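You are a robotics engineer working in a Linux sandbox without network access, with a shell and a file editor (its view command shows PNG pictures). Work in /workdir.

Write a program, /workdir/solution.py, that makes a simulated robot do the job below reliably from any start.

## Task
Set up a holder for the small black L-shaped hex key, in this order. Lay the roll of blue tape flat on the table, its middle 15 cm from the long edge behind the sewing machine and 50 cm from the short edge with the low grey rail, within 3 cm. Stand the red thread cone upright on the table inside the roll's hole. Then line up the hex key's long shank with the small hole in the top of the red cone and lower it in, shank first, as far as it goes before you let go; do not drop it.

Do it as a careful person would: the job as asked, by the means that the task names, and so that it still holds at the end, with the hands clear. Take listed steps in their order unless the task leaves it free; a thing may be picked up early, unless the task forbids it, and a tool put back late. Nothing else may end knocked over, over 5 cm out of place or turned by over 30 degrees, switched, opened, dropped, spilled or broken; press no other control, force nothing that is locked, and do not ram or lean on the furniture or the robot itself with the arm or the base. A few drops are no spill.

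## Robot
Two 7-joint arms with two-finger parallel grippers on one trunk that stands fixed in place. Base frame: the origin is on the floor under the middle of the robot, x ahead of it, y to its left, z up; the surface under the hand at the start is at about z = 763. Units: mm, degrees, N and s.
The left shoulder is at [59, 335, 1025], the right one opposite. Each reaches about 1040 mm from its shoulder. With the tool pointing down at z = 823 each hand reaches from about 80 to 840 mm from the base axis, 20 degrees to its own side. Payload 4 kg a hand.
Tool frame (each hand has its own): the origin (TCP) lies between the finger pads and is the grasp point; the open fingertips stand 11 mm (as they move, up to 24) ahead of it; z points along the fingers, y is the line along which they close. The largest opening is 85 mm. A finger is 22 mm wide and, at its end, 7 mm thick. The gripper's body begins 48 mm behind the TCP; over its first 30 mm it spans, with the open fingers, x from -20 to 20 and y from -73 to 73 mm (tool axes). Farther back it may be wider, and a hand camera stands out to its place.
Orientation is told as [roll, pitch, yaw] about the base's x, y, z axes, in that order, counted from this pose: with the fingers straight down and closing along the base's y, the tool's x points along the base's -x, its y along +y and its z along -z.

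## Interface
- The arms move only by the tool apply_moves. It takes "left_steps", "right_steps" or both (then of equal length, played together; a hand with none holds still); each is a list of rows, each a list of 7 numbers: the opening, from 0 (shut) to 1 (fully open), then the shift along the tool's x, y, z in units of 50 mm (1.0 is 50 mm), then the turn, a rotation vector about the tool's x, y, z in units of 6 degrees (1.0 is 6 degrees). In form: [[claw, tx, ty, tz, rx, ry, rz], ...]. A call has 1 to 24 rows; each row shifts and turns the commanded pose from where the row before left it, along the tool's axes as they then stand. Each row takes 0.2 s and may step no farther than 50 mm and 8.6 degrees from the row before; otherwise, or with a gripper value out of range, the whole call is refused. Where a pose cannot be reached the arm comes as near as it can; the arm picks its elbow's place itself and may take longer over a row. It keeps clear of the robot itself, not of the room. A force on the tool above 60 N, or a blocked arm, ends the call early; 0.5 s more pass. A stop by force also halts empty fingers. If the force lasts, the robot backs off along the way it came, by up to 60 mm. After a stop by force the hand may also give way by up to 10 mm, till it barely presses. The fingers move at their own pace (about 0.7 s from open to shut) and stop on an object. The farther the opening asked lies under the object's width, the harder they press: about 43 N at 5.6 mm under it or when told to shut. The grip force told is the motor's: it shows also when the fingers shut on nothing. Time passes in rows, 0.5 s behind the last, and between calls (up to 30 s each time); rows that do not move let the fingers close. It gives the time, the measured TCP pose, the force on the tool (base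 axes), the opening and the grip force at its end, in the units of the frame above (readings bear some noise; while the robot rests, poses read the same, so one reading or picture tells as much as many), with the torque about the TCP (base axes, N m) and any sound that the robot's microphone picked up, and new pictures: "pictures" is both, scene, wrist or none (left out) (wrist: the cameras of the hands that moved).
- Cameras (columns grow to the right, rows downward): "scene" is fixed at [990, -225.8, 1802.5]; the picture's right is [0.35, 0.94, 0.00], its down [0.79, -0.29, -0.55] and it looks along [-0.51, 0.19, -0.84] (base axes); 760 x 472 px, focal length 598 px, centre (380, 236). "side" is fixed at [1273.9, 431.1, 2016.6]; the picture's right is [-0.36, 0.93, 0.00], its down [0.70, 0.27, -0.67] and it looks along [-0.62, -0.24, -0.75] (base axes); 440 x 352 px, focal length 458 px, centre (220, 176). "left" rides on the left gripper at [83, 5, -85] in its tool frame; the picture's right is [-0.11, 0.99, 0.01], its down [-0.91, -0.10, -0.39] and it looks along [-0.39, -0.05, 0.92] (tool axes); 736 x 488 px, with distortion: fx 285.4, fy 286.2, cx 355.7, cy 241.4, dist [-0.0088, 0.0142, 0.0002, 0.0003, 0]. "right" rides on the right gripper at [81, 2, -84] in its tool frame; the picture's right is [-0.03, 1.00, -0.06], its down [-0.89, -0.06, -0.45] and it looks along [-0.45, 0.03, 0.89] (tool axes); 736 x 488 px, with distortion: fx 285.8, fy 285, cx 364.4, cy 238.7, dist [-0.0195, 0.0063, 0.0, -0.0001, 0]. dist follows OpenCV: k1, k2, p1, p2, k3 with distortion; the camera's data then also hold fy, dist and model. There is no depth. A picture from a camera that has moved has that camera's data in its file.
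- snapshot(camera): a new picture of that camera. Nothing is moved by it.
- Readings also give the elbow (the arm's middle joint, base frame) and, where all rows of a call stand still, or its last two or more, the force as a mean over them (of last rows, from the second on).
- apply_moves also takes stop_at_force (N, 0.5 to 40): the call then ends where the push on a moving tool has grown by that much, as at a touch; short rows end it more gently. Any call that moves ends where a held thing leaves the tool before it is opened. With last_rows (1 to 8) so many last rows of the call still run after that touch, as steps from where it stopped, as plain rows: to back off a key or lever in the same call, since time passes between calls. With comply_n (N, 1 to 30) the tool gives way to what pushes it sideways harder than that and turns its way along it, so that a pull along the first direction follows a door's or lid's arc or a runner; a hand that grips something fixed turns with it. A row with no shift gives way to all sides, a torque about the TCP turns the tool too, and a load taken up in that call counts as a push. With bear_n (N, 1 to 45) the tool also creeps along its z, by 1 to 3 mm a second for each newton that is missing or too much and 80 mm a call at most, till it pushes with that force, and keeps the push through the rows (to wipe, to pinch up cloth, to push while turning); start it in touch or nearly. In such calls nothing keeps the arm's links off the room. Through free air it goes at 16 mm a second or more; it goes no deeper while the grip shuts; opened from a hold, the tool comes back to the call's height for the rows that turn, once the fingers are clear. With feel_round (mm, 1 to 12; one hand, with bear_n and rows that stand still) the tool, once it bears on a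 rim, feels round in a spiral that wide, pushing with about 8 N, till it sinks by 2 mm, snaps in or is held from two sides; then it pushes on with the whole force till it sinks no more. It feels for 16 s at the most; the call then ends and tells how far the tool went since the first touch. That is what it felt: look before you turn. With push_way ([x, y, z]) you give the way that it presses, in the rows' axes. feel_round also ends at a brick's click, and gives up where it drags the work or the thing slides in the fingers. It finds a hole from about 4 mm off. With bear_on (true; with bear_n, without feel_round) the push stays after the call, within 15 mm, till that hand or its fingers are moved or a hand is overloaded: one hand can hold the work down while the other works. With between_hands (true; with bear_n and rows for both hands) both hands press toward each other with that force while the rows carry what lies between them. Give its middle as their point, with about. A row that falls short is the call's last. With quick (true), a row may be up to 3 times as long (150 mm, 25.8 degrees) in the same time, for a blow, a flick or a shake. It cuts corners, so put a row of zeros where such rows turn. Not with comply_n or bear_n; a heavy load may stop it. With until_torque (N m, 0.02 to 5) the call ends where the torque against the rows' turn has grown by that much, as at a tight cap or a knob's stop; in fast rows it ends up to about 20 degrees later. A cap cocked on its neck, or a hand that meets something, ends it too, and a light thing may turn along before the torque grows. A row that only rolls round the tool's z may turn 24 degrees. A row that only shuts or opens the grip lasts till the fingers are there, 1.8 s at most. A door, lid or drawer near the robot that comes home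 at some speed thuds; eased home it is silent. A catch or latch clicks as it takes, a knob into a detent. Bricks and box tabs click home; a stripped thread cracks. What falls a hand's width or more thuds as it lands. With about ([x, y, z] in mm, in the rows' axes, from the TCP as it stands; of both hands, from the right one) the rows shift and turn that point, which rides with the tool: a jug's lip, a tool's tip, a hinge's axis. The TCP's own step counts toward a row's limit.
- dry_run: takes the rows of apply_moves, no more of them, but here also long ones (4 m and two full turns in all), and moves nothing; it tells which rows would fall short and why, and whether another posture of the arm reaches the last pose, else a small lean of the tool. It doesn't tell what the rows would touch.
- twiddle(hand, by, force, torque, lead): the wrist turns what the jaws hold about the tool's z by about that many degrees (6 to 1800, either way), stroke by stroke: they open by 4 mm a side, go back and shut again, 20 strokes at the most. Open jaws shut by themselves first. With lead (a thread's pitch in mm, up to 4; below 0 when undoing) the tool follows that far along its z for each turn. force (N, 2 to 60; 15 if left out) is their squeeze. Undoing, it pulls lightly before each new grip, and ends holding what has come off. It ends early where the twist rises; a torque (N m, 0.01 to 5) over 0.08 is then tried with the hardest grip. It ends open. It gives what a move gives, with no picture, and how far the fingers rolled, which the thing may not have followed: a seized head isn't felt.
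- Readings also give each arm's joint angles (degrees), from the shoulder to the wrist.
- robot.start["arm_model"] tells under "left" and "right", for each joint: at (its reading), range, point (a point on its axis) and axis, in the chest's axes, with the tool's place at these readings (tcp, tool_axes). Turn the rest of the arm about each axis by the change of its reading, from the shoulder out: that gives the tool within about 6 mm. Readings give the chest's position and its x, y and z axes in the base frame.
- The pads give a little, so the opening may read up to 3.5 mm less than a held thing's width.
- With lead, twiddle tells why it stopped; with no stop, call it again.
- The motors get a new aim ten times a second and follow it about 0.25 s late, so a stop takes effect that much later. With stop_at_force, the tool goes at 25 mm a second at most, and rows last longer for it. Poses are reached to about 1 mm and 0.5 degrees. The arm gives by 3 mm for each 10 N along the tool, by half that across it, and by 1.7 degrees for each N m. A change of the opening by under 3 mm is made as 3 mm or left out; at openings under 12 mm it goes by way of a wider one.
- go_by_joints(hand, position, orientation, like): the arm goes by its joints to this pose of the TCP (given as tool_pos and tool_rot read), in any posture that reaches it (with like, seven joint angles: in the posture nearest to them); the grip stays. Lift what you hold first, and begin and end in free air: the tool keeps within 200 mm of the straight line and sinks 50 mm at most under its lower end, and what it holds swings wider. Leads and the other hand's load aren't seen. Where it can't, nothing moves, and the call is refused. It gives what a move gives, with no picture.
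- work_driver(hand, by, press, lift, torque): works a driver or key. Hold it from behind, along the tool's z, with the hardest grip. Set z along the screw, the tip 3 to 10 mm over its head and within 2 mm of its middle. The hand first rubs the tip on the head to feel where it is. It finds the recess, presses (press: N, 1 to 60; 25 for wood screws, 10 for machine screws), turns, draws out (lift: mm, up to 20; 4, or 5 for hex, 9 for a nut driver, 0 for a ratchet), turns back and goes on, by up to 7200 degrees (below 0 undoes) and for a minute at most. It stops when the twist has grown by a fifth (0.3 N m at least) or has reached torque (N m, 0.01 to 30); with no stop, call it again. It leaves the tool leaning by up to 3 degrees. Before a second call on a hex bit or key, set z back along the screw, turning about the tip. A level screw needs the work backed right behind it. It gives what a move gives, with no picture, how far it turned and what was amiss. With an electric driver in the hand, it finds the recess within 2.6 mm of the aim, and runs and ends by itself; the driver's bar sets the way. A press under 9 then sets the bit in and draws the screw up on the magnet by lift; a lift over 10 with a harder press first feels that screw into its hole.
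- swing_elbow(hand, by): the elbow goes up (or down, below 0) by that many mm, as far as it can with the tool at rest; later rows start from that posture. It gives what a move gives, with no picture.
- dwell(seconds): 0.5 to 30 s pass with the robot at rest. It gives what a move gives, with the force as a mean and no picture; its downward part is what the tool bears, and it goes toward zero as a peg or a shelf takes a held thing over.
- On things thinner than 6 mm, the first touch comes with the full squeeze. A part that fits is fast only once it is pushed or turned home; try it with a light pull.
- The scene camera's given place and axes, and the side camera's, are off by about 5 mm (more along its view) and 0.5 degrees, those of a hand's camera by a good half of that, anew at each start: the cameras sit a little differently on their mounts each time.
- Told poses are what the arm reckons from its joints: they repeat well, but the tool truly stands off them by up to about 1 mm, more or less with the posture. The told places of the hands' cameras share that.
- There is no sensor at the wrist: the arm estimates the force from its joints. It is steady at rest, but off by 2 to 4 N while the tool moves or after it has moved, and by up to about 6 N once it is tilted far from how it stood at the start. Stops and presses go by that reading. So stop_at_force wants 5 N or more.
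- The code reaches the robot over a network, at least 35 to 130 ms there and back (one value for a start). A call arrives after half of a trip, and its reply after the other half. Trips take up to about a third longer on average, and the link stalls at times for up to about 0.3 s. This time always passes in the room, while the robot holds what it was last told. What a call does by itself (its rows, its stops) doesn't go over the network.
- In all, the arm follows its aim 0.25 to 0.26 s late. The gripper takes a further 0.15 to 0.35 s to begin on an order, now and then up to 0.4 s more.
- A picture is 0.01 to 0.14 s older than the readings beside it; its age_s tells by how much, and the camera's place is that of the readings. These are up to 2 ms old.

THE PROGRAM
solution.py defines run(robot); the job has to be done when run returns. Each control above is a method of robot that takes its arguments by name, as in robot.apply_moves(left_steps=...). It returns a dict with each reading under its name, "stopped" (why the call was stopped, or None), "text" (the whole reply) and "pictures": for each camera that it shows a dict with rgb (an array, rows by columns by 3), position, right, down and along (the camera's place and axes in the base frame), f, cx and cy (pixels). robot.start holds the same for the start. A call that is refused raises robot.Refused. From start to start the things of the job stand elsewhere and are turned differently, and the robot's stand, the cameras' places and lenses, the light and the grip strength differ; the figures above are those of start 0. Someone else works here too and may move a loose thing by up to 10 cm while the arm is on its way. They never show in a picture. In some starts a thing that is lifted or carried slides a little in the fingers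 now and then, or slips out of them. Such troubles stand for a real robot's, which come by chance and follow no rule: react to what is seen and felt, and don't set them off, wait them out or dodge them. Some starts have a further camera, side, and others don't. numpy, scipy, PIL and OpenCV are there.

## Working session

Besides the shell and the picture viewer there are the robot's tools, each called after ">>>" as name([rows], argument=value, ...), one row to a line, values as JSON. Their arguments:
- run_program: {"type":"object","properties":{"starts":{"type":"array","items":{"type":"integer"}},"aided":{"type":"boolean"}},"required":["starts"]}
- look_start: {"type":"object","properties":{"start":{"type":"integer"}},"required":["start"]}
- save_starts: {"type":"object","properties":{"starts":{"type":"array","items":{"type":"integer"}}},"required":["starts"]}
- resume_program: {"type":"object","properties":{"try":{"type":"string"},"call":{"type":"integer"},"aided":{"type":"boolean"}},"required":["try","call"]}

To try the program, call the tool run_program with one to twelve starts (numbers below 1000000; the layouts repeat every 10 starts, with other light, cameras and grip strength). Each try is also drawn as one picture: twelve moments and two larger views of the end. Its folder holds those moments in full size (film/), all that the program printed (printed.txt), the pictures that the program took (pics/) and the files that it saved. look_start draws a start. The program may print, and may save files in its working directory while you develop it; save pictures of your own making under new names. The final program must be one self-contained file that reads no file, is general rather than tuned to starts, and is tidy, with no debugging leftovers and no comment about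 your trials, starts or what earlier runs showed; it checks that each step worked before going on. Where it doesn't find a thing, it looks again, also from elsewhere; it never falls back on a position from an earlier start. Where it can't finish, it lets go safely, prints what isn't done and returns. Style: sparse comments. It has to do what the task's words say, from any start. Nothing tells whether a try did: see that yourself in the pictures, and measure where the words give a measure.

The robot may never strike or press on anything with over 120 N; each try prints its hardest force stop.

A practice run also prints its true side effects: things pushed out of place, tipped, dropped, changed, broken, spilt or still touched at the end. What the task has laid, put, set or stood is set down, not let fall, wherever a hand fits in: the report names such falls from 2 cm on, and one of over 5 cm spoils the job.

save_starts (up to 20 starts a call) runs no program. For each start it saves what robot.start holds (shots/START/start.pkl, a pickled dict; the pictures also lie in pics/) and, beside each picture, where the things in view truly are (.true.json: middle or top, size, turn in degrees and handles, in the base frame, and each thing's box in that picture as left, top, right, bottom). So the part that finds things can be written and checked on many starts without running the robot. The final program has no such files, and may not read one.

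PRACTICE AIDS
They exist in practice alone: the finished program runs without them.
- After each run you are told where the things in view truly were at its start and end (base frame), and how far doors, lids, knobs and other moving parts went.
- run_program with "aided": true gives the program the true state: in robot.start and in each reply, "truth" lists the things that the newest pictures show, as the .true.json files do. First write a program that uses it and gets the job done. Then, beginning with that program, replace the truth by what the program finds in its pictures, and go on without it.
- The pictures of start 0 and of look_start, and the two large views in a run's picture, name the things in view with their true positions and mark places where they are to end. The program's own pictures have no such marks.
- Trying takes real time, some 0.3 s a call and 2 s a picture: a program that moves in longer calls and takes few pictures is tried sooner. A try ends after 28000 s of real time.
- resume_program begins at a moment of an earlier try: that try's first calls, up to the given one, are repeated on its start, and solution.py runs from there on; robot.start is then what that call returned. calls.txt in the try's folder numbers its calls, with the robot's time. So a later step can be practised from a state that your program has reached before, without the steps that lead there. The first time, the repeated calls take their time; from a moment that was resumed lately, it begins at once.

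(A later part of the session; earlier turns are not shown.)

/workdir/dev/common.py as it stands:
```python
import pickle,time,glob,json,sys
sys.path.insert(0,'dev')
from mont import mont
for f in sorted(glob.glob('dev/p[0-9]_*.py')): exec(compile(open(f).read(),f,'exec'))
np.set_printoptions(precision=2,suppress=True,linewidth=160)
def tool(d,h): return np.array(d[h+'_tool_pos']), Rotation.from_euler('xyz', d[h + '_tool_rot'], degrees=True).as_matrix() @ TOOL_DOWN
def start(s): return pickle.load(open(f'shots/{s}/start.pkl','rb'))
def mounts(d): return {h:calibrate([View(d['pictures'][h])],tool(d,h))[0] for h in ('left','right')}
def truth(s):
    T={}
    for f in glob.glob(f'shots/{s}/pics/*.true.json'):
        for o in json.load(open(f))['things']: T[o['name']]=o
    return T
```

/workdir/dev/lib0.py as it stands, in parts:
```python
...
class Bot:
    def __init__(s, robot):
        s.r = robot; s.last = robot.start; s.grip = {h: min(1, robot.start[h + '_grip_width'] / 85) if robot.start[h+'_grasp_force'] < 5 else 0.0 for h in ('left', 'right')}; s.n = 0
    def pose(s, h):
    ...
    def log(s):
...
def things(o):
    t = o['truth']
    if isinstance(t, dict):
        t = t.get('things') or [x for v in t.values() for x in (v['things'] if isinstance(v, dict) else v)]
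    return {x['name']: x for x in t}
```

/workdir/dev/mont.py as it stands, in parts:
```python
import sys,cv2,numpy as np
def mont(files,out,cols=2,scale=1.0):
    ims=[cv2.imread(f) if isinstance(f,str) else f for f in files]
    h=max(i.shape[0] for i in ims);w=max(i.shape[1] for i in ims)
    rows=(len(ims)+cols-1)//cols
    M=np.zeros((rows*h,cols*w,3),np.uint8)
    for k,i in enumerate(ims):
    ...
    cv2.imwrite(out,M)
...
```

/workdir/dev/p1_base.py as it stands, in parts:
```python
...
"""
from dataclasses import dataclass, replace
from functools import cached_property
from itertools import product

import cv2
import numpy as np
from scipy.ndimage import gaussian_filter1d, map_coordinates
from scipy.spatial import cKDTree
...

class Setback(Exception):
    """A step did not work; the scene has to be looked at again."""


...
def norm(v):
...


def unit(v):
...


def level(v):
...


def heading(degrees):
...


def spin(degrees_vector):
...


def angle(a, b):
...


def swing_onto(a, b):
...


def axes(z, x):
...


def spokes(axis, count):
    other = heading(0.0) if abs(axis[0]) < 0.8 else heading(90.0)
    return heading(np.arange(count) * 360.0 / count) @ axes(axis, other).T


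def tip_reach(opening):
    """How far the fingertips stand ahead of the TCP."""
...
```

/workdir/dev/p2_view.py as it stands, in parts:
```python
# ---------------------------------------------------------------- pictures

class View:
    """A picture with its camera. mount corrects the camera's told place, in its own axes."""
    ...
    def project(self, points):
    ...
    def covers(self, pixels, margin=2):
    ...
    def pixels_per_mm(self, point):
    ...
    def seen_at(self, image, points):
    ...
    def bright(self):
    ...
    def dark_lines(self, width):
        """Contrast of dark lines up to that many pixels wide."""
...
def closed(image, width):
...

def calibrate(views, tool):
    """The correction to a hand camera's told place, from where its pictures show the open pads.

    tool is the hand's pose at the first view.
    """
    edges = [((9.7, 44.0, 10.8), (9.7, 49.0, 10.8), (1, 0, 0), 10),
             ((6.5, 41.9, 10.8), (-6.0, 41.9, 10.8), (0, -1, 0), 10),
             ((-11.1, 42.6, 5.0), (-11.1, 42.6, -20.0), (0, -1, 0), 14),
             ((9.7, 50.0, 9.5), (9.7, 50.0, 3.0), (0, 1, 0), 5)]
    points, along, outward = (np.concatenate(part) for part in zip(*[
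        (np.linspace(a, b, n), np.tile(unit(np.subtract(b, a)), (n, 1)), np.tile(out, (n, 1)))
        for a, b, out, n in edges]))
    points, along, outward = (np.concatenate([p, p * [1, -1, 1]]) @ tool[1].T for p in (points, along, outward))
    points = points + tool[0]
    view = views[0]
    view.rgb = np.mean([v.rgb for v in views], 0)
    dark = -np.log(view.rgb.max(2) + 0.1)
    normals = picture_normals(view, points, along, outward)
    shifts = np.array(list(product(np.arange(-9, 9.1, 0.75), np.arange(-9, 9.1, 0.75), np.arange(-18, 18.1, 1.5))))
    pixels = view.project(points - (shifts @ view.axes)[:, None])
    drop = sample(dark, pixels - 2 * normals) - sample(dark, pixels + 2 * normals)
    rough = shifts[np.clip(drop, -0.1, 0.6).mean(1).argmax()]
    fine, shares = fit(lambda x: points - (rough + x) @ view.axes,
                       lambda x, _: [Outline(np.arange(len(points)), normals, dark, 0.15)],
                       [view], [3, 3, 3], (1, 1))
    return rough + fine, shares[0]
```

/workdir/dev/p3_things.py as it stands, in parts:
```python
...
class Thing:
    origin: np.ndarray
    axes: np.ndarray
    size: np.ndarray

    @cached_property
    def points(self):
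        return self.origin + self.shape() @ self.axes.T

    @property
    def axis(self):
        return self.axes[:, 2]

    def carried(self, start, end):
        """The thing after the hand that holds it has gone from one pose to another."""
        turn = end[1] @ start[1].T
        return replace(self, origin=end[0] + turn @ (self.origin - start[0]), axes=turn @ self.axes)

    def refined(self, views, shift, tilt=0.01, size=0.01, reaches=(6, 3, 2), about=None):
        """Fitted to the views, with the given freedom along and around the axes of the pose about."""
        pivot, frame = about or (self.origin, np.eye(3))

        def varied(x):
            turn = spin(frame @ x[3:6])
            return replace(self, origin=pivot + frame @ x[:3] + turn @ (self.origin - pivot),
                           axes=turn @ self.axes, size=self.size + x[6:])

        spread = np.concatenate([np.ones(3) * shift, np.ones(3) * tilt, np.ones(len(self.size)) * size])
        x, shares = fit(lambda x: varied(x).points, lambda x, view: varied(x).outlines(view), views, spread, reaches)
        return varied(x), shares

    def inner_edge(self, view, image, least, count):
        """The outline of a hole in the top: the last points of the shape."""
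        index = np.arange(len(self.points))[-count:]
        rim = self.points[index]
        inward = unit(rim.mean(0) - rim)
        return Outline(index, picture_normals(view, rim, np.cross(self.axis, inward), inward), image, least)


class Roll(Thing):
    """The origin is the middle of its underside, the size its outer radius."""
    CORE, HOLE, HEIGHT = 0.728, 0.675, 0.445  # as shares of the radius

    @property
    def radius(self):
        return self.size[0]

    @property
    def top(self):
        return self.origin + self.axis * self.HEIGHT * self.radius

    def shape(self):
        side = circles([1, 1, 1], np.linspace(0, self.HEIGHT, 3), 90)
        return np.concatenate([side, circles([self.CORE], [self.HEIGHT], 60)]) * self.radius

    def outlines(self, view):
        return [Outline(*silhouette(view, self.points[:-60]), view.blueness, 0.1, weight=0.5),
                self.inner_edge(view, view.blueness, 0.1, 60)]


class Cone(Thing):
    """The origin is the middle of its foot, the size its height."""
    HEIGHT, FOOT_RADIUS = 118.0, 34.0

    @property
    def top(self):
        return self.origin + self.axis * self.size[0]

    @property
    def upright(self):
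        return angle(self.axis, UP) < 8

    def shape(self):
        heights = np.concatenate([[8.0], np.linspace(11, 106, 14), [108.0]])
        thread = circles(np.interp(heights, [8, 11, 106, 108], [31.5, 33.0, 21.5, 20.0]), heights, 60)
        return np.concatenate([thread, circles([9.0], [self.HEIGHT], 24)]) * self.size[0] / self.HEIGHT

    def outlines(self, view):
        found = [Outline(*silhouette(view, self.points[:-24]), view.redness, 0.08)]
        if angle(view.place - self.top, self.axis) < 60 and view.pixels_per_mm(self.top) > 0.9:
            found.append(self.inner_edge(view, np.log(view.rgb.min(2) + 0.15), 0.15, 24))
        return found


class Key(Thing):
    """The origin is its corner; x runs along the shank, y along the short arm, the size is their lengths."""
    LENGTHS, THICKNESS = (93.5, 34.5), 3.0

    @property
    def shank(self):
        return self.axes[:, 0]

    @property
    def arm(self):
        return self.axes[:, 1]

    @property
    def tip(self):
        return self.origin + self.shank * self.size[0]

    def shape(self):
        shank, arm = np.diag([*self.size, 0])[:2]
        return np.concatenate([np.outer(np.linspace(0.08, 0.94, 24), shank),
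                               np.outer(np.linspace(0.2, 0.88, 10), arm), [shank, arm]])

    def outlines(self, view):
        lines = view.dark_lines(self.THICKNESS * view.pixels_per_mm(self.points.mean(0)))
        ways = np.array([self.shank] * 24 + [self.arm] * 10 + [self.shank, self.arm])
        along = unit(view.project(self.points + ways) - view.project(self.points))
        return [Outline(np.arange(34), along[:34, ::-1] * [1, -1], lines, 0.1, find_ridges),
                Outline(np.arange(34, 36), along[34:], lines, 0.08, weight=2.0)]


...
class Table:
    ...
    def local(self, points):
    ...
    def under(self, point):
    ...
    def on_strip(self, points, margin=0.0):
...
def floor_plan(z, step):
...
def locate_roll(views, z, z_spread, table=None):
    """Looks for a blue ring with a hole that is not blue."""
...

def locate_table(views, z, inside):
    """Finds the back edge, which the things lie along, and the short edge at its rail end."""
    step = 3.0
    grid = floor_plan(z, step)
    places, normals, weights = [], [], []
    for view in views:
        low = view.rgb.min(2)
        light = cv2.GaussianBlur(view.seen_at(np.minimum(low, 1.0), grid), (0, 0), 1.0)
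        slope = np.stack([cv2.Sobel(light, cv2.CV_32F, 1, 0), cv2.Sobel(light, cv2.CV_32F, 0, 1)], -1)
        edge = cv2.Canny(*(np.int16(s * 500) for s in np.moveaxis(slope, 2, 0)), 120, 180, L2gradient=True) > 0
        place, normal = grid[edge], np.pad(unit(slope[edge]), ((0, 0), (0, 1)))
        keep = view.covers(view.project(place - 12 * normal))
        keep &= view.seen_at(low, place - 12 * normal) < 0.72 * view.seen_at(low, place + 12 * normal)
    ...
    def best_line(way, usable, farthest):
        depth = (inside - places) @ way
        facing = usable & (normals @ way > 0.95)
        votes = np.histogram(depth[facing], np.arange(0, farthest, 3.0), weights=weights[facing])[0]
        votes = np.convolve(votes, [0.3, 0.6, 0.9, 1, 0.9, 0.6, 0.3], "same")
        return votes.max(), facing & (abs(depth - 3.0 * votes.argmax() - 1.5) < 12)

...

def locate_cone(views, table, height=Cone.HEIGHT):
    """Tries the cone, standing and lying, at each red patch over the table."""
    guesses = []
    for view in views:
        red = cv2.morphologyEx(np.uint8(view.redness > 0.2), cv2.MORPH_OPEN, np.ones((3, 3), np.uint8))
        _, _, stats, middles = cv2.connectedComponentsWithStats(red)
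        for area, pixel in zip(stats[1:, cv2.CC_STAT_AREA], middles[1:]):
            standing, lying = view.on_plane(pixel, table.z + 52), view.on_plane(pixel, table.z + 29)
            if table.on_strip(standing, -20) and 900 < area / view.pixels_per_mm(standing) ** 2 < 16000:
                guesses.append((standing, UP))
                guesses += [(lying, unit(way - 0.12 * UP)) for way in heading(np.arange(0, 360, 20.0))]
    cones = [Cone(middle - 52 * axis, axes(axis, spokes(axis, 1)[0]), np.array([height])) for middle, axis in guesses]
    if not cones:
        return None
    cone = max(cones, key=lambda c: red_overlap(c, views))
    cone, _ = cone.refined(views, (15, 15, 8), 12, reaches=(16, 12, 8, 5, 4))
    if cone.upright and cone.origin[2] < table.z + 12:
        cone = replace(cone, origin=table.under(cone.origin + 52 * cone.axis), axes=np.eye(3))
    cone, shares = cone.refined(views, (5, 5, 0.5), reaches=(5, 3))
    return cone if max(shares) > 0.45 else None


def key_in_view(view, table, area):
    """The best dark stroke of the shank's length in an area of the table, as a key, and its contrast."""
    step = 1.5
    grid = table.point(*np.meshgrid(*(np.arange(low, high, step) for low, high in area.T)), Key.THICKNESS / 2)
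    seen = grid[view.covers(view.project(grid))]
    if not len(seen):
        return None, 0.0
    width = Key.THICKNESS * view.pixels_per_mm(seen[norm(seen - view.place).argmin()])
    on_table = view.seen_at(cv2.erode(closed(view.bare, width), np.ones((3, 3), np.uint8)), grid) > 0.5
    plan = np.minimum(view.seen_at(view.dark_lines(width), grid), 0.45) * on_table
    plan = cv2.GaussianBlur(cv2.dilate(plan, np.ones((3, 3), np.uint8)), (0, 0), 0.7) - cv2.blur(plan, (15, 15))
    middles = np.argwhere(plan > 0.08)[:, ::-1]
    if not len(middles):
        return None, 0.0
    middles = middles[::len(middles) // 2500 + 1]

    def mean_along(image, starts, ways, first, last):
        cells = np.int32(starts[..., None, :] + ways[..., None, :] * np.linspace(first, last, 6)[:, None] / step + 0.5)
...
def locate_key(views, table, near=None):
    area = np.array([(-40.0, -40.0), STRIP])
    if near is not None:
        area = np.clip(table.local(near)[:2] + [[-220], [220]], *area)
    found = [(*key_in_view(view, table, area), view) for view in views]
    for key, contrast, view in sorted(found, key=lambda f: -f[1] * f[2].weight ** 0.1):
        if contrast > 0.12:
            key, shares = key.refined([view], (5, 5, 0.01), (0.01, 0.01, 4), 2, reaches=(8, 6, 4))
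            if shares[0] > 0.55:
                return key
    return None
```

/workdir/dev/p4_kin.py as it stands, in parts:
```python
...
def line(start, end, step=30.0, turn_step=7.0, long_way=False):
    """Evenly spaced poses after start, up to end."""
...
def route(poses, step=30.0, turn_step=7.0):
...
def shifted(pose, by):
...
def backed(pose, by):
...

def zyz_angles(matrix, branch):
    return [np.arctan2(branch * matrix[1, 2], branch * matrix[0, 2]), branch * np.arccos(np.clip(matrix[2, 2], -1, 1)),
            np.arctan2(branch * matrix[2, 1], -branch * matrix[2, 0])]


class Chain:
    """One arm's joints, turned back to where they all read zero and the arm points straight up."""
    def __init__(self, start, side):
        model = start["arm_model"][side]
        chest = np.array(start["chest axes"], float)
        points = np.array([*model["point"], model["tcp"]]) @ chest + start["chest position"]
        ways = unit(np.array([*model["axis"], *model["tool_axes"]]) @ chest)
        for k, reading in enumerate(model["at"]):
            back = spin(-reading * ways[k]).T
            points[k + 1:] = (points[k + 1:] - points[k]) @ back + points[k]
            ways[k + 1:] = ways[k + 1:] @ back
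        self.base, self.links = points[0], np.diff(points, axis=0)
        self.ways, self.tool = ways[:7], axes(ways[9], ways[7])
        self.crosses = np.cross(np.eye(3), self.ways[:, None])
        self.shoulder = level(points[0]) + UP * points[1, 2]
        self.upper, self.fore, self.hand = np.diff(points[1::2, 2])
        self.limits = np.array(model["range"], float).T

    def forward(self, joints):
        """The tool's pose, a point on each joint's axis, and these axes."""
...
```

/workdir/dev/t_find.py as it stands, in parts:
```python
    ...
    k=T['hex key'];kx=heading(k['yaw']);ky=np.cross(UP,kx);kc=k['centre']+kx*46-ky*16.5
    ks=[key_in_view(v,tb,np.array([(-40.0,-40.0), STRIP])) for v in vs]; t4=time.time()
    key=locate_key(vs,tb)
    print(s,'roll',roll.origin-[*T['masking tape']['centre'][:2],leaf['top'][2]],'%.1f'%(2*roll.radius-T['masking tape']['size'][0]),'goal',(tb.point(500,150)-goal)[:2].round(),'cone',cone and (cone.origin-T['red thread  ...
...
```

View /workdir/dev/m1.png

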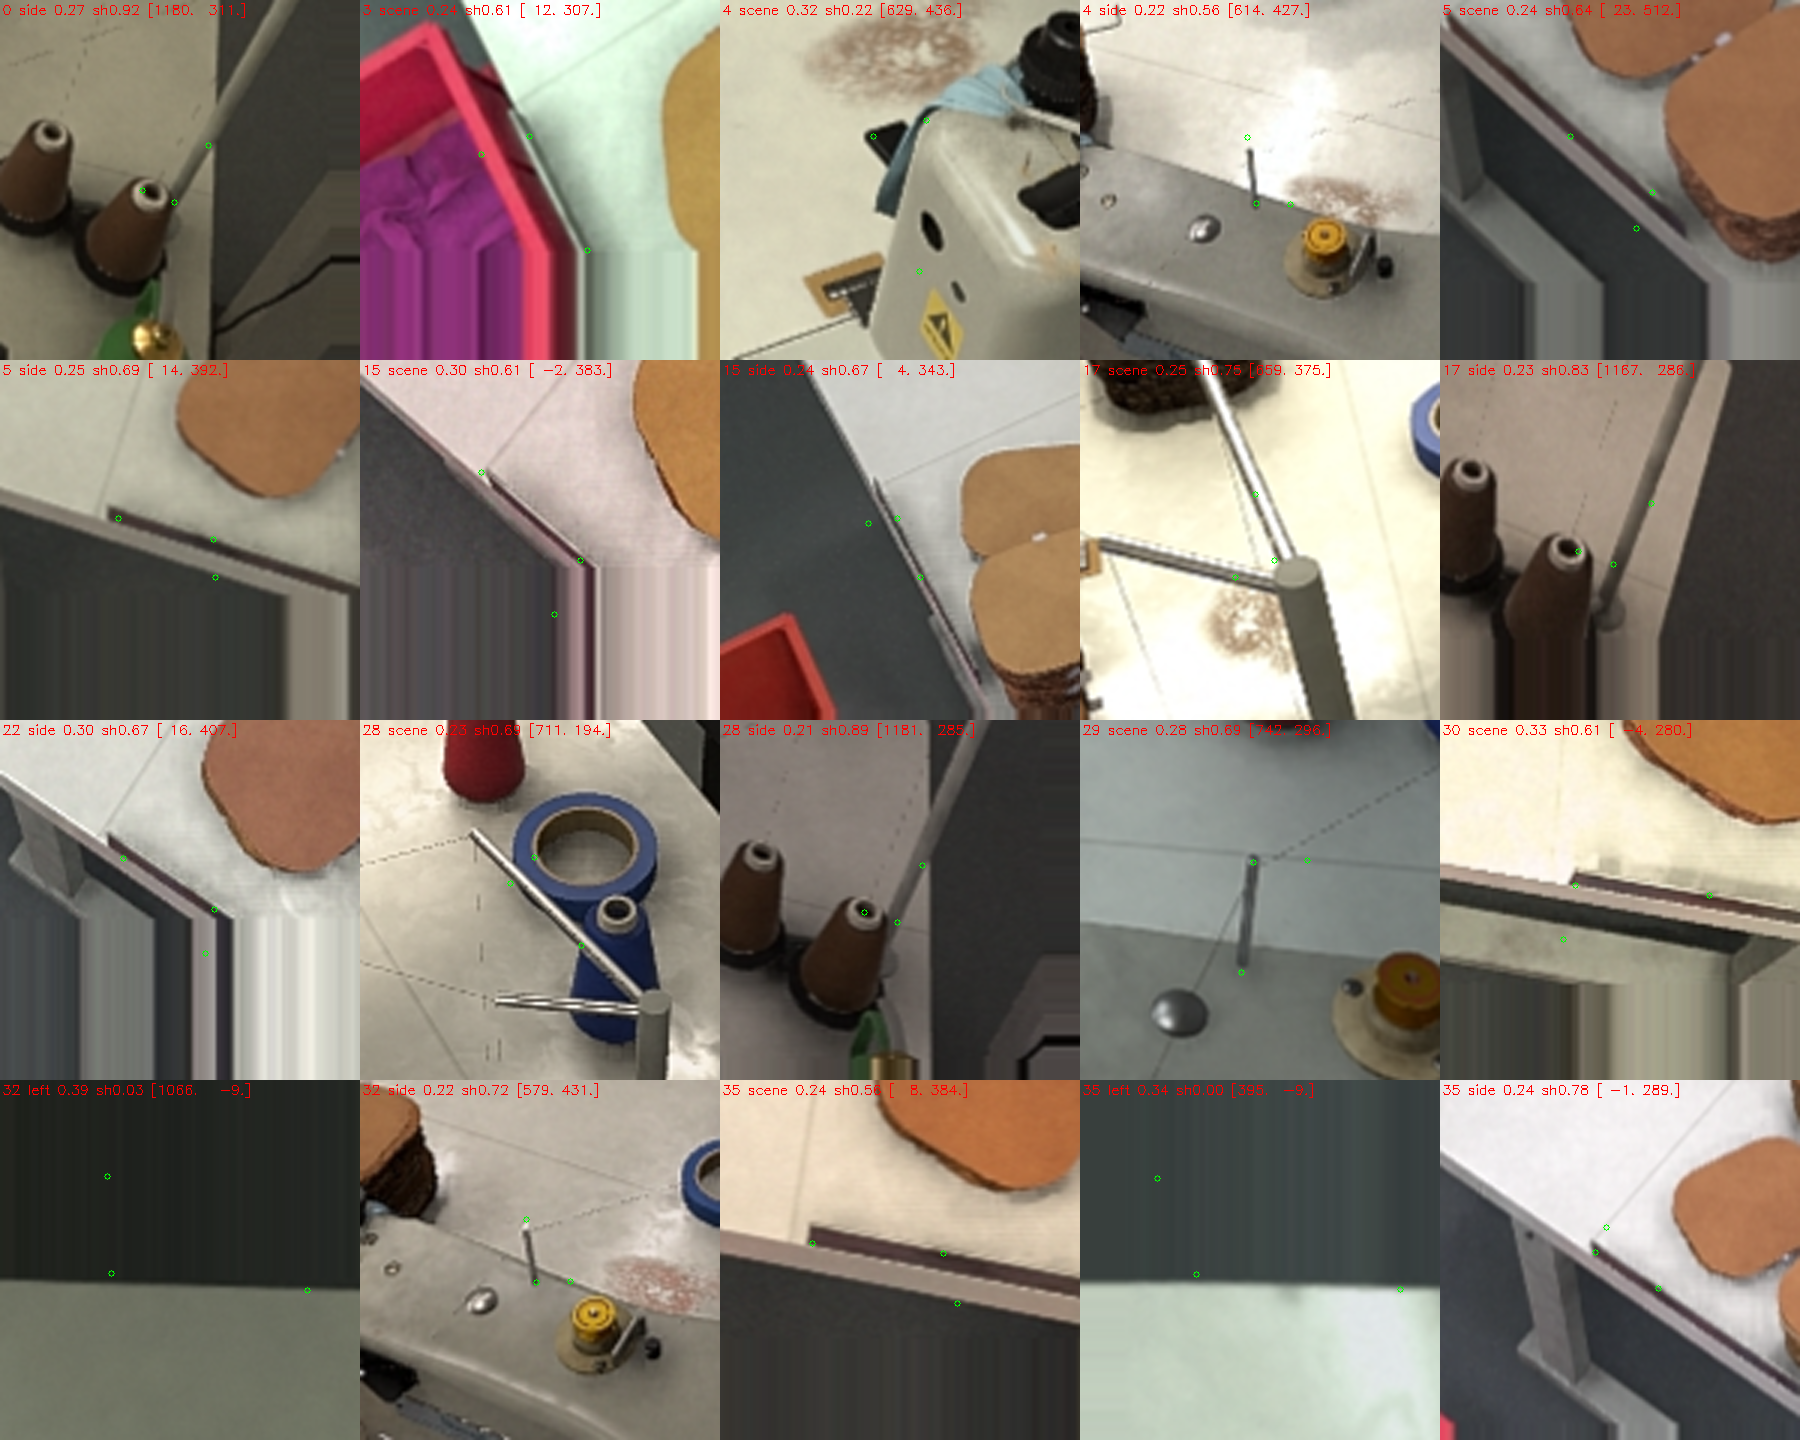

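View /workdir/dev/m2.png

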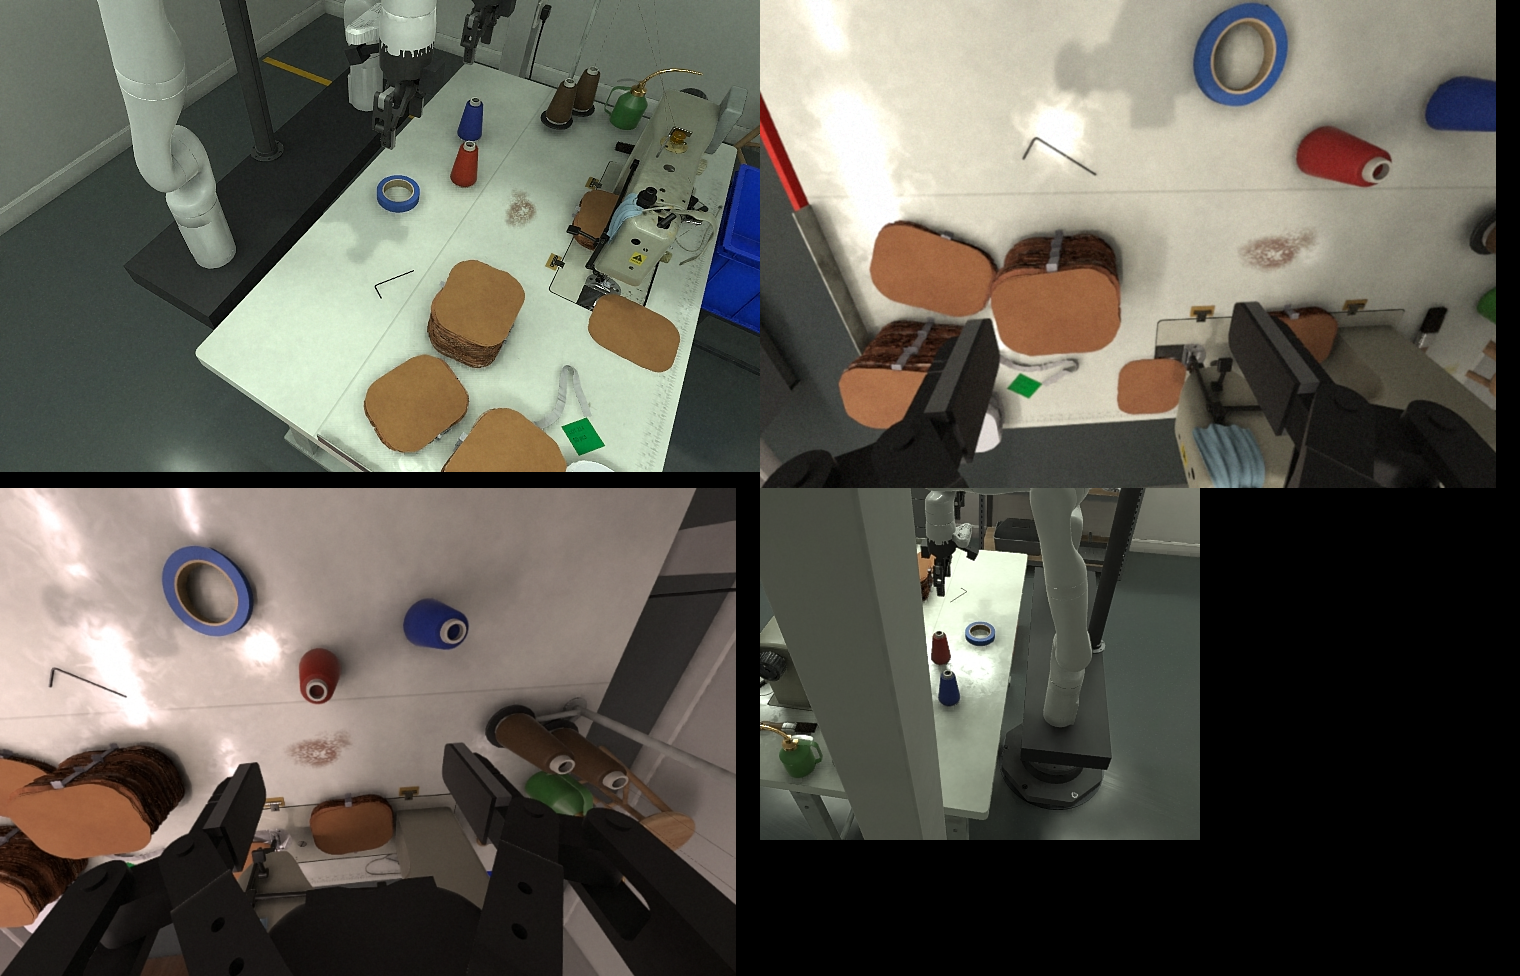

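```bash
cd /workdir && python - <<'E'
s=open('dev/p3_things.py').read()
s=s.replace("np.arange(0, farthest, 3.0), weights=weights[facing])[0]","np.arange(0, farthest, 3.0), weights=weights[facing] ** 0.3)[0]")
s=s.replace("key=lambda f: -f[1] * f[2].weight ** 0.1","key=lambda f: -f[1]")
s=s.replace("""    seen = grid[view.covers(view.project(grid))]
    if not len(seen):
        return None, 0.0
    width = Key.THICKNESS * view.pixels_per_mm(seen[norm(seen - view.place).argmin()])
    on_table = view.seen_at(cv2.erode(closed(view.bare, width), np.ones((3, 3), np.uint8)), grid) > 0.5
""","""    seen = view.covers(view.project(grid), 6)
    if not seen.any():
        return None, 0.0
    width = Key.THICKNESS * view.pixels_per_mm(grid[seen][norm(grid[seen] - view.place).argmin()])
    on_table = seen & (view.seen_at(cv2.erode(closed(view.bare, width), np.ones((3, 3), np.uint8)), grid) > 0.5)
""")
s=s.replace("area = np.array([(-40.0, -40.0), STRIP])","area = np.array([(20.0, -40.0), STRIP])")
open('dev/p3_things.py','w').write(s)
E
sed -i 's/(-40.0,-40.0)/(20.0,-40.0)/; s/for v in vs\]; t4/for v in vs[1:3]]; t4/; s/locate_key(vs,tb)/locate_key(vs[1:3],tb)/' dev/t_find.py;  export OMP_NUM_THREADS=1 OPENBLAS_NUM_THREADS=1 && (python dev/t_find.py $(seq 0 19) > /tmp/a.txt & python dev/t_find.py $(seq 20 39) > /tmp/b.txt; wait; cat /tmp/a.txt /tmp/b.txt | cut -d']' -f2-)
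```

```text
 1.4 goal [-5. -3.] cone [0.2 0.3] True key [1.3 0.8] [94.2 34.9] 0.35 0.33
 0.4 goal [-2.  5.] cone [5. 1.] True key [ 0.2 -0.7] [93.9 34.5] 0.23 0.17
 -0.5 goal [-3.  4.] cone [-0.7  0.5] True key [-2.5  1.7] [93.6 34.4] 0.40 0.47
 -1.0 goal [-1.  3.] cone [-0.8  0.8] True key [-1.9  1.4] [93.1 34.2] 0.30 0.26X
 -1.3 goal [ 1. -1.] cone [-0.4 -2.6] True key [-0.2  1.7] [93.6 33.9] 0.39 0.34
 3.0 goal [ -4. -10.] cone [4.9 5.6] True key [ 0.7 -7.9] [95.1 35.9] 0.52 0.46
 0.8 goal [-1. -2.] cone [-0.2  1.7] True key [ 1.9 -0.1] [93.6 35. ] 0.45 0.36
 0.0 goal [-2. -2.] cone [0.1 0.6] True key [-1.5 -1.4] [93.5 34.5] 0.42 0.47
 2.1 goal [-10.  -7.] cone [ 0.9 -2.4] True key [-0.8 -5.2] [94.4 34.5] 0.40 0.48
 -1.1 goal [ 3. 11.] cone [-0.3  1.5] True key [0.2 6. ] [93.  34.7] 0.42 0.07X
 1.2 goal [-4. -1.] cone [0.5 1.2] True key [1.6 0.4] [93.9 34.6] 0.35 0.22
 2.5 goal [-6. -0.] cone [1.2 1.5] True key [ 3.2 -4. ] [94.2 35.1] 0.31 0.32
 0.1 goal [-3.  3.] cone [0.2 1.9] True key [-1.6  1.7] [93.2 34.6] 0.52 0.12X
 -0.3 goal [-4. -6.] cone [-1.4  1. ] True key [ 2.9 -1.8] [94.4 34.5] 0.33 0.37
 0.1 goal [-4.  1.] cone [ 3.  -1.1] True key [-1.7  0.3] [93.2 34.5] 0.31 0.09X
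 0.9 goal [-0. -1.] cone [-0.3  0.9] True key [-0.5 -1. ] [93.3 35.2] 0.42 0.38
 1.4 goal [-8. -2.] cone [-1.9  2.6] True key [ 0.3 -0.4] [93.8 34.5] 0.46 0.46
 1.1 goal [-3. -7.] cone [-2.1 -0.2] True key [ 2.  -3.2] [93.3 35.4] 0.40 0.47
 1.2 goal [-5. -3.] cone [ 0.3 -0.3] True key [ 0.1 -0.3] [93.3 34.2] 0.51 0.50
 0.2 goal [-3. -4.] cone [-1.3 -1.2] True key [-0.9 -2.8] [93.5 35.2] 0.45 0.45

 1.0 goal [-7. -5.] cone [0.6 1.1] True key [ 1.  -1.4] [93.9 35. ] 0.50 0.42
 -0.2 goal [-3. -2.] cone [-0.6  0.8] True key [ 0.  -3.1] [94.4 35. ] 0.30 0.45
 -0.4 goal [-2.  5.] cone [-1.1 -0.3] True key [-0.2  2.5] [92.4 34.5] 0.52 0.46
 -1.0 goal [-5. -3.] cone [ 0.7 -0.7] True key [-0.2 -0.5] [93.9 34.5] 0.17X 0.34
 -0.5 goal [-3.  9.] cone [ 0.8 -1. ] True key [-1.5  2. ] [93.4 34.3] 0.46 0.46
 1.5 goal [-2. -8.] cone [3.2 1.2] True key [ 1.  -5.2] [94.4 35.6] 0.52 0.07X
 -3.7 goal [ 2. -8.] cone [-5.6  3.2] True key [-6.2 -1.8] [94.8 35. ] 0.44 0.43
 1.9 goal [-19.  -7.] cone [-0.9  1.7] True key [-0.5  0.9] [93.3 35.2] 0.42 0.50
 0.9 goal [-4.  2.] cone [0.2 0.2] True key [-1.3  1.7] [93.5 34.2] 0.39 0.45
 -0.2 goal [ 0. -1.] cone [-0.6 -0.4] True key [0.5 1.2] [93.9 35.3] 0.35 0.46
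 1.0 goal [-11.  -4.] cone [1.2 1.5] True key [ 2.2 -0.7] [93.6 35.1] 0.41 0.45
 2.0 goal [-5. -0.] cone [ 3.1 -1.3] True key [ 0.7 -0.8] [94.7 34.5] 0.36 0.35
 -0.6 goal [-6.  2.] cone [-0.4 -0.6] True key [-0.9  1.2] [92.9 34.5] 0.52 0.12X
 -2.2 goal [-5.  2.] cone [0.7 2.1] True key [0.9 1.7] [93.6 34.3] 0.36 0.33
 1.1 goal [-9. -5.] cone [0.6 1.2] True key [-0.4 -2. ] [94.1 34.4] 0.40 0.20X
 0.6 goal [-6.  1.] cone [-0.7  0.9] True key [0.1 0.4] [93.2 35.3] 0.51 0.06X
 0.3 goal [-3. -4.] cone [ 0.6 -1. ] True key [ 1.8 -2.7] [93.7 35. ] 0.29 0.45
 0.4 goal [-6.  2.] cone [ 1.1 -0.2] True key [0.4 1.3] [93.  34.5] 0.49 0.47
 2.2 goal [-6. -5.] cone [1.5 2.1] True key [ 2.  -0.5] [93.7 34.3] 0.48 0.33
 0.5 goal [-3.  2.] cone [-1.4  1.4] True key [-0.8  0.6] [93.3 35.1] 0.50 0.11X
```

```bash
cd /workdir && cat > dev/p5_arms.py <<'E'
# ---------------------------------------------------------------- the arms

class Arm:
    """One arm with its gripper and camera. readings is shared with the other arm."""

    def __init__(self, robot, side, readings):
        self.robot, self.side, self.readings = robot, side, readings
        self.chain = Chain(robot.start, side)
        self.opening = FULL_OPENING
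        self.load = None  # what it holds, in the tool's frame
        self.mount, self.mount_share = np.zeros(3), 0.6
        self.first_view = self.view_of(robot.start["pictures"][side])
        position, frame = self.pose
        self.eye, self.gaze = (self.first_view.place - position) @ frame, self.first_view.axes[2] @ frame

    def reading(self, name):
        return np.array(self.readings[f"{self.side}_{name}"], float)

    @property
    def pose(self):
        turn = Rotation.from_euler("xyz", self.reading("tool_rot"), degrees=True)
        return self.reading("tool_pos"), turn.as_matrix() @ TOOL_DOWN

    @property
    def joints(self):
        return self.reading("joint angles")

    @property
    def held(self):
        return self.load.carried(NOWHERE, self.pose)

    def hold(self, thing):
        self.load = thing.carried(self.pose, NOWHERE)

    def view_of(self, picture):
        if self.mount_share < 0.8 and self.reading("grip_width") > FULL_OPENING - 1:
            mount, share = calibrate(View(picture), self.pose)
            if share > self.mount_share:
                self.mount, self.mount_share = mount, share
        return View(picture, self.mount)

    def look(self):
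        return self.view_of(self.robot.snapshot(camera=self.side)["pictures"][self.side])

    def looking(self, place, target):
        """The pose in which the camera looks from a place at a target."""
        outward = level(target - self.chain.shoulder)
        frame = axes(target - place, outward) @ axes(self.gaze, heading(0.0)).T
        return place - frame @ self.eye, frame

    def call(self, control, **arguments):
        try:
            self.readings.update(control(**arguments))
        except self.robot.Refused as refusal:
            raise Setback(f"the {self.side} arm refused a move: {refusal}") from None
        return self.readings["stopped"]

    def follow(self, poses, **options):
        for first in range(0, len(poses), 24):
            part = [self.pose, *poses[first:first + 24]]
            rows = [[self.opening / FULL_OPENING, *(b[0] - a[0]) @ a[1] / 50,
                     *Rotation.from_matrix(a[1].T @ b[1]).as_rotvec(degrees=True) / 6] for a, b in zip(part, part[1:])]
            stopped = self.call(self.robot.apply_moves, **{f"{self.side}_steps": np.array(rows).tolist()}, **options)
            if stopped:
                return stopped
        return None

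    def expect_at(self, pose, stopped):
        if stopped or apart(self.pose, pose) > 8:
            raise Setback(f"the {self.side} hand did not get where it was sent: {stopped or 'out of reach'}")

    def move(self, *poses, step=30.0):
        self.expect_at(poses[-1], self.follow(route([self.pose, *poses], step)))

    def move_joints(self, pose, joints):
        angles = Rotation.from_matrix(pose[1] @ TOOL_DOWN).as_euler("xyz", degrees=True)
        self.expect_at(pose, self.call(self.robot.go_by_joints, hand=self.side, position=pose[0].tolist(),
                                       orientation=angles.tolist(), like=joints.tolist()))

    def feel(self, pose, step, expected=0.0):
        """Goes toward a pose till it touches, and returns how far short it ended.

        A stop that comes sooner than expected is tried again, as the force reading is noisy.
        """
        for _ in range(4):
            before = self.pose
            stopped = self.follow(line(before, pose, step, 2.0), stop_at_force=TOUCH_FORCE)
            if not stopped or "as was asked" not in stopped:
                self.expect_at(pose, stopped)
                return 0.0
            if apart(self.pose, pose) < expected or apart(self.pose, before) < 2:
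                break
        return apart(self.pose, pose)

    def grip(self, opening):
        self.opening = opening
        self.follow([self.pose] * 3)

    def let_go(self, opening):
        self.load = None
        self.grip(opening)


def hand_spheres(opening):
    """Spheres (x, y, z, radius, in the tool's frame) that wrap the fingers, the gripper, its camera and the wrist."""
    half, tip = opening / 2, tip_reach(opening)
    finger = np.array([*((x, half + 5, tip - back, 7) for x in (-5, 5) for back in (7, 19, 31)),
                       *np.linspace((0, half + 12, tip - 48, 18), (0, 52, -62, 22), 3)])
    body = [*((0, 0, z, 45) for z in range(-90, -280, -45)), (88, 0, -98, 35), (55, 0, -125, 30), (50, 0, -175, 45)]
    return np.concatenate([finger, finger * [1, -1, 1, 1], body])


def in_poses(points, poses):
    return np.array([position + points @ frame.T for position, frame in poses])


def crowding(gap):
    return np.maximum(AMPLE_GAP - gap, 0)


class Space:
    """The room that one arm has, between the things on the table and the rest of the robot."""
    LINK_RADIUS = 50.0

    def __init__(self, table, obstacles, chain, other_chain, other_joints):
        self.table, self.chain = table, chain
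        pose, points, _ = other_chain.forward(other_joints)
        robot = [in_poses(hand_spheres(FULL_OPENING)[:, :3], [pose])[0],
                 np.linspace(points[1], points[3], 12), np.linspace(points[3], points[5], 10),
                 np.linspace(chain.shoulder - 280 * UP, chain.shoulder, 8), np.linspace(700 * UP, 1800 * UP, 25)]
        self.robot, self.obstacles = cKDTree(np.concatenate(robot)), cKDTree(obstacles)

    def gaps(self, centres, radii):
        along, inward, height = np.moveaxis(self.table.local(centres), -1, 0)
        machine = np.maximum(STRIP[1] - inward, height - MACHINE_HEIGHT)
        stand = np.maximum(THREAD_STAND[0] - along, THREAD_STAND[1] - inward)
        reach = np.max(radii) + AMPLE_GAP
        return np.min([self.obstacles.query(centres, distance_upper_bound=reach)[0],
                       self.robot.query(centres, distance_upper_bound=reach + self.LINK_RADIUS)[0] - self.LINK_RADIUS,
                       machine, stand, STRIP[0] - along], 0) - radii

    def hand_gaps(self, poses, opening, load=None):
        spheres = hand_spheres(opening)
        if load:
            spheres = np.concatenate([spheres, np.pad(load.points[::len(load.points) // 75 + 1], ((0, 0), (0, 1)))])
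        centres, radii = in_poses(spheres[:, :3], poses), spheres[:, 3]
        return np.where(centres[..., 2] - radii < self.table.z - 4, 0, self.gaps(centres, radii)).min(1)

    def track(self, joints, poses, slack=8.0):
        """The joint angles at the last pose, if the arm gets through all of them with its forearm clear."""
        path = self.chain.track(joints, poses, slack)
        if path is None:
            return None
        points = np.array([self.chain.forward(joints)[1] for joints in path[::-3]])
        forearm = np.linspace(points[:, 3], points[:, 5], 6)
        clear = min(self.gaps(forearm, self.LINK_RADIUS).min(), forearm[..., 2].min() - self.table.z - self.LINK_RADIUS)
        return path[-1] if clear > 2 * slack else None

    def passage(self, start, end, opening, load, long_way=False):
        """The best clear way for the hand and its load: straight, round a side, or else over the top."""
        poses = [start, *line(start, end, 25.0, 12.0, long_way)]
        ramp = np.clip((0.5 - abs(np.linspace(-0.5, 0.5, len(poses)))) / 0.35, 0, 1)[:, None]
        side = np.cross(UP, unit(level(end[0] - start[0])))
        detours = [(0, 0 * ramp)] + [(400 + rise, UP * rise + 0 * ramp) for rise in (70, 130, 180)]
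        for offset in (sign * size for size in range(30, 250, 35) for sign in (1, -1)):
            detours += [(0.3 * abs(offset), side * offset * ramp), (0.6 * abs(offset), side * offset + 0 * ramp)]
        best, least = None, np.inf
        for cost, offsets in sorted(detours, key=lambda detour: detour[0]):
            if cost > least:
                break
            way = route([start, *map(shifted, poses, offsets), end], 26.0, 13.0)
            gaps = self.hand_gaps(way, opening, load)
            overhang = np.maximum(60 - self.table.local(np.array([p for p, _ in way]))[:, :2].min(1), 0)
            cost += 3 * crowding(gaps).max() + 3 * crowding(gaps).mean() + 8 * overhang.mean()
            if gaps.min() > min(LEAST_GAP, gaps[0] - 1) and cost < least:
                best, least = way, cost
        return best

    def ways(self, start, load, endings):
        """Clear ways to carry the load from start through one of the endings, with that ending."""
        opening = load.WIDTH
        for ending in endings:
            if not all(self.chain.postures(pose, SWINGS[:5]) for pose in ending):
                continue
            if self.hand_gaps(route(ending), load.OPENING).min() < LEAST_GAP:
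                continue
            if self.hand_gaps([ending[0], *route(ending[:-1])], opening, load).min() < LEAST_GAP:
                continue
            far_turn = Rotation.from_matrix(ending[0][1] @ start[1].T).magnitude() > np.radians(110)
            for long_way in (False, True)[:1 + far_turn]:
                way = self.passage(start, ending[0], opening, load, long_way)
                if way:
                    yield way, ending


E
cat > dev/p6_job.py <<'E'
# ---------------------------------------------------------------- the job

class Job:
    def __init__(self, robot):
        readings = dict(robot.start)
        self.robot = robot
        self.arms = [Arm(robot, side, readings) for side in ("right", "left")]
        self.table = None
        self.things = {}
        self.clutter = np.zeros((0, 3))
        self.rests = {}
        self.key_let_go = False
        self.undone = list(STEPS)

    @property
    def goal(self):
        return self.table.point(GOAL_FROM_RAIL_EDGE, GOAL_FROM_BACK_EDGE)

    def other(self, arm):
        return self.arms[arm is self.arms[0]]

    def space(self, arm, without=(), other_at_rest=False):
        other = self.other(arm)
        obstacles = [self.clutter] + [thing.points for kind, thing in self.things.items() if kind not in without]
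        return Space(self.table, np.concatenate(obstacles), arm.chain, other.chain,
                     self.rests[other][1] if other_at_rest else other.joints)

    # ---- getting about

    def aloft(self, pose):
        return backed(pose, max(self.table.z + TRAVEL_HEIGHT - pose[0][2], 0) / max(-pose[1][2, 2], 0.5))

    def rise(self, arm):
        pose, space = arm.pose, self.space(arm)
        missing = self.table.z + TRAVEL_HEIGHT - pose[0][2]
        if missing < 10:
            return
        homeward = unit(level(arm.chain.shoulder - pose[0]))
        ends = [shifted(pose, missing * (UP + share * homeward)) for share in (0, 0.5, 1)]
        if pose[1][2, 2] < -0.5:
            ends.insert(0, self.aloft(pose))
        arm.move(next((end for end in ends if space.track(arm.joints, line(pose, end), 1.0) is not None), ends[0]))

    def travel(self, arm, pose, joints):
        if abs(arm.joints - joints).max() < 5 and apart(arm.pose, pose) < 5:
            return
        self.rise(arm)
        arm.move_joints(pose, joints)

    def viewpoint(self, arm, target, places):
        """A pose and posture to look at a target from the first of the places that can be had, or nearer home."""
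        space = self.space(arm)
        for pull, place in product(range(0, 500, 40), places):
            pose = arm.looking(place + pull * unit(level(arm.chain.shoulder - place)), target)
            if space.hand_gaps([pose], FULL_OPENING)[0] > AMPLE_GAP - 1:
                for joints in arm.chain.postures(pose, SWINGS[:3]):
                    if space.track(joints, [pose], 12.0) is not None:
                        return pose, joints
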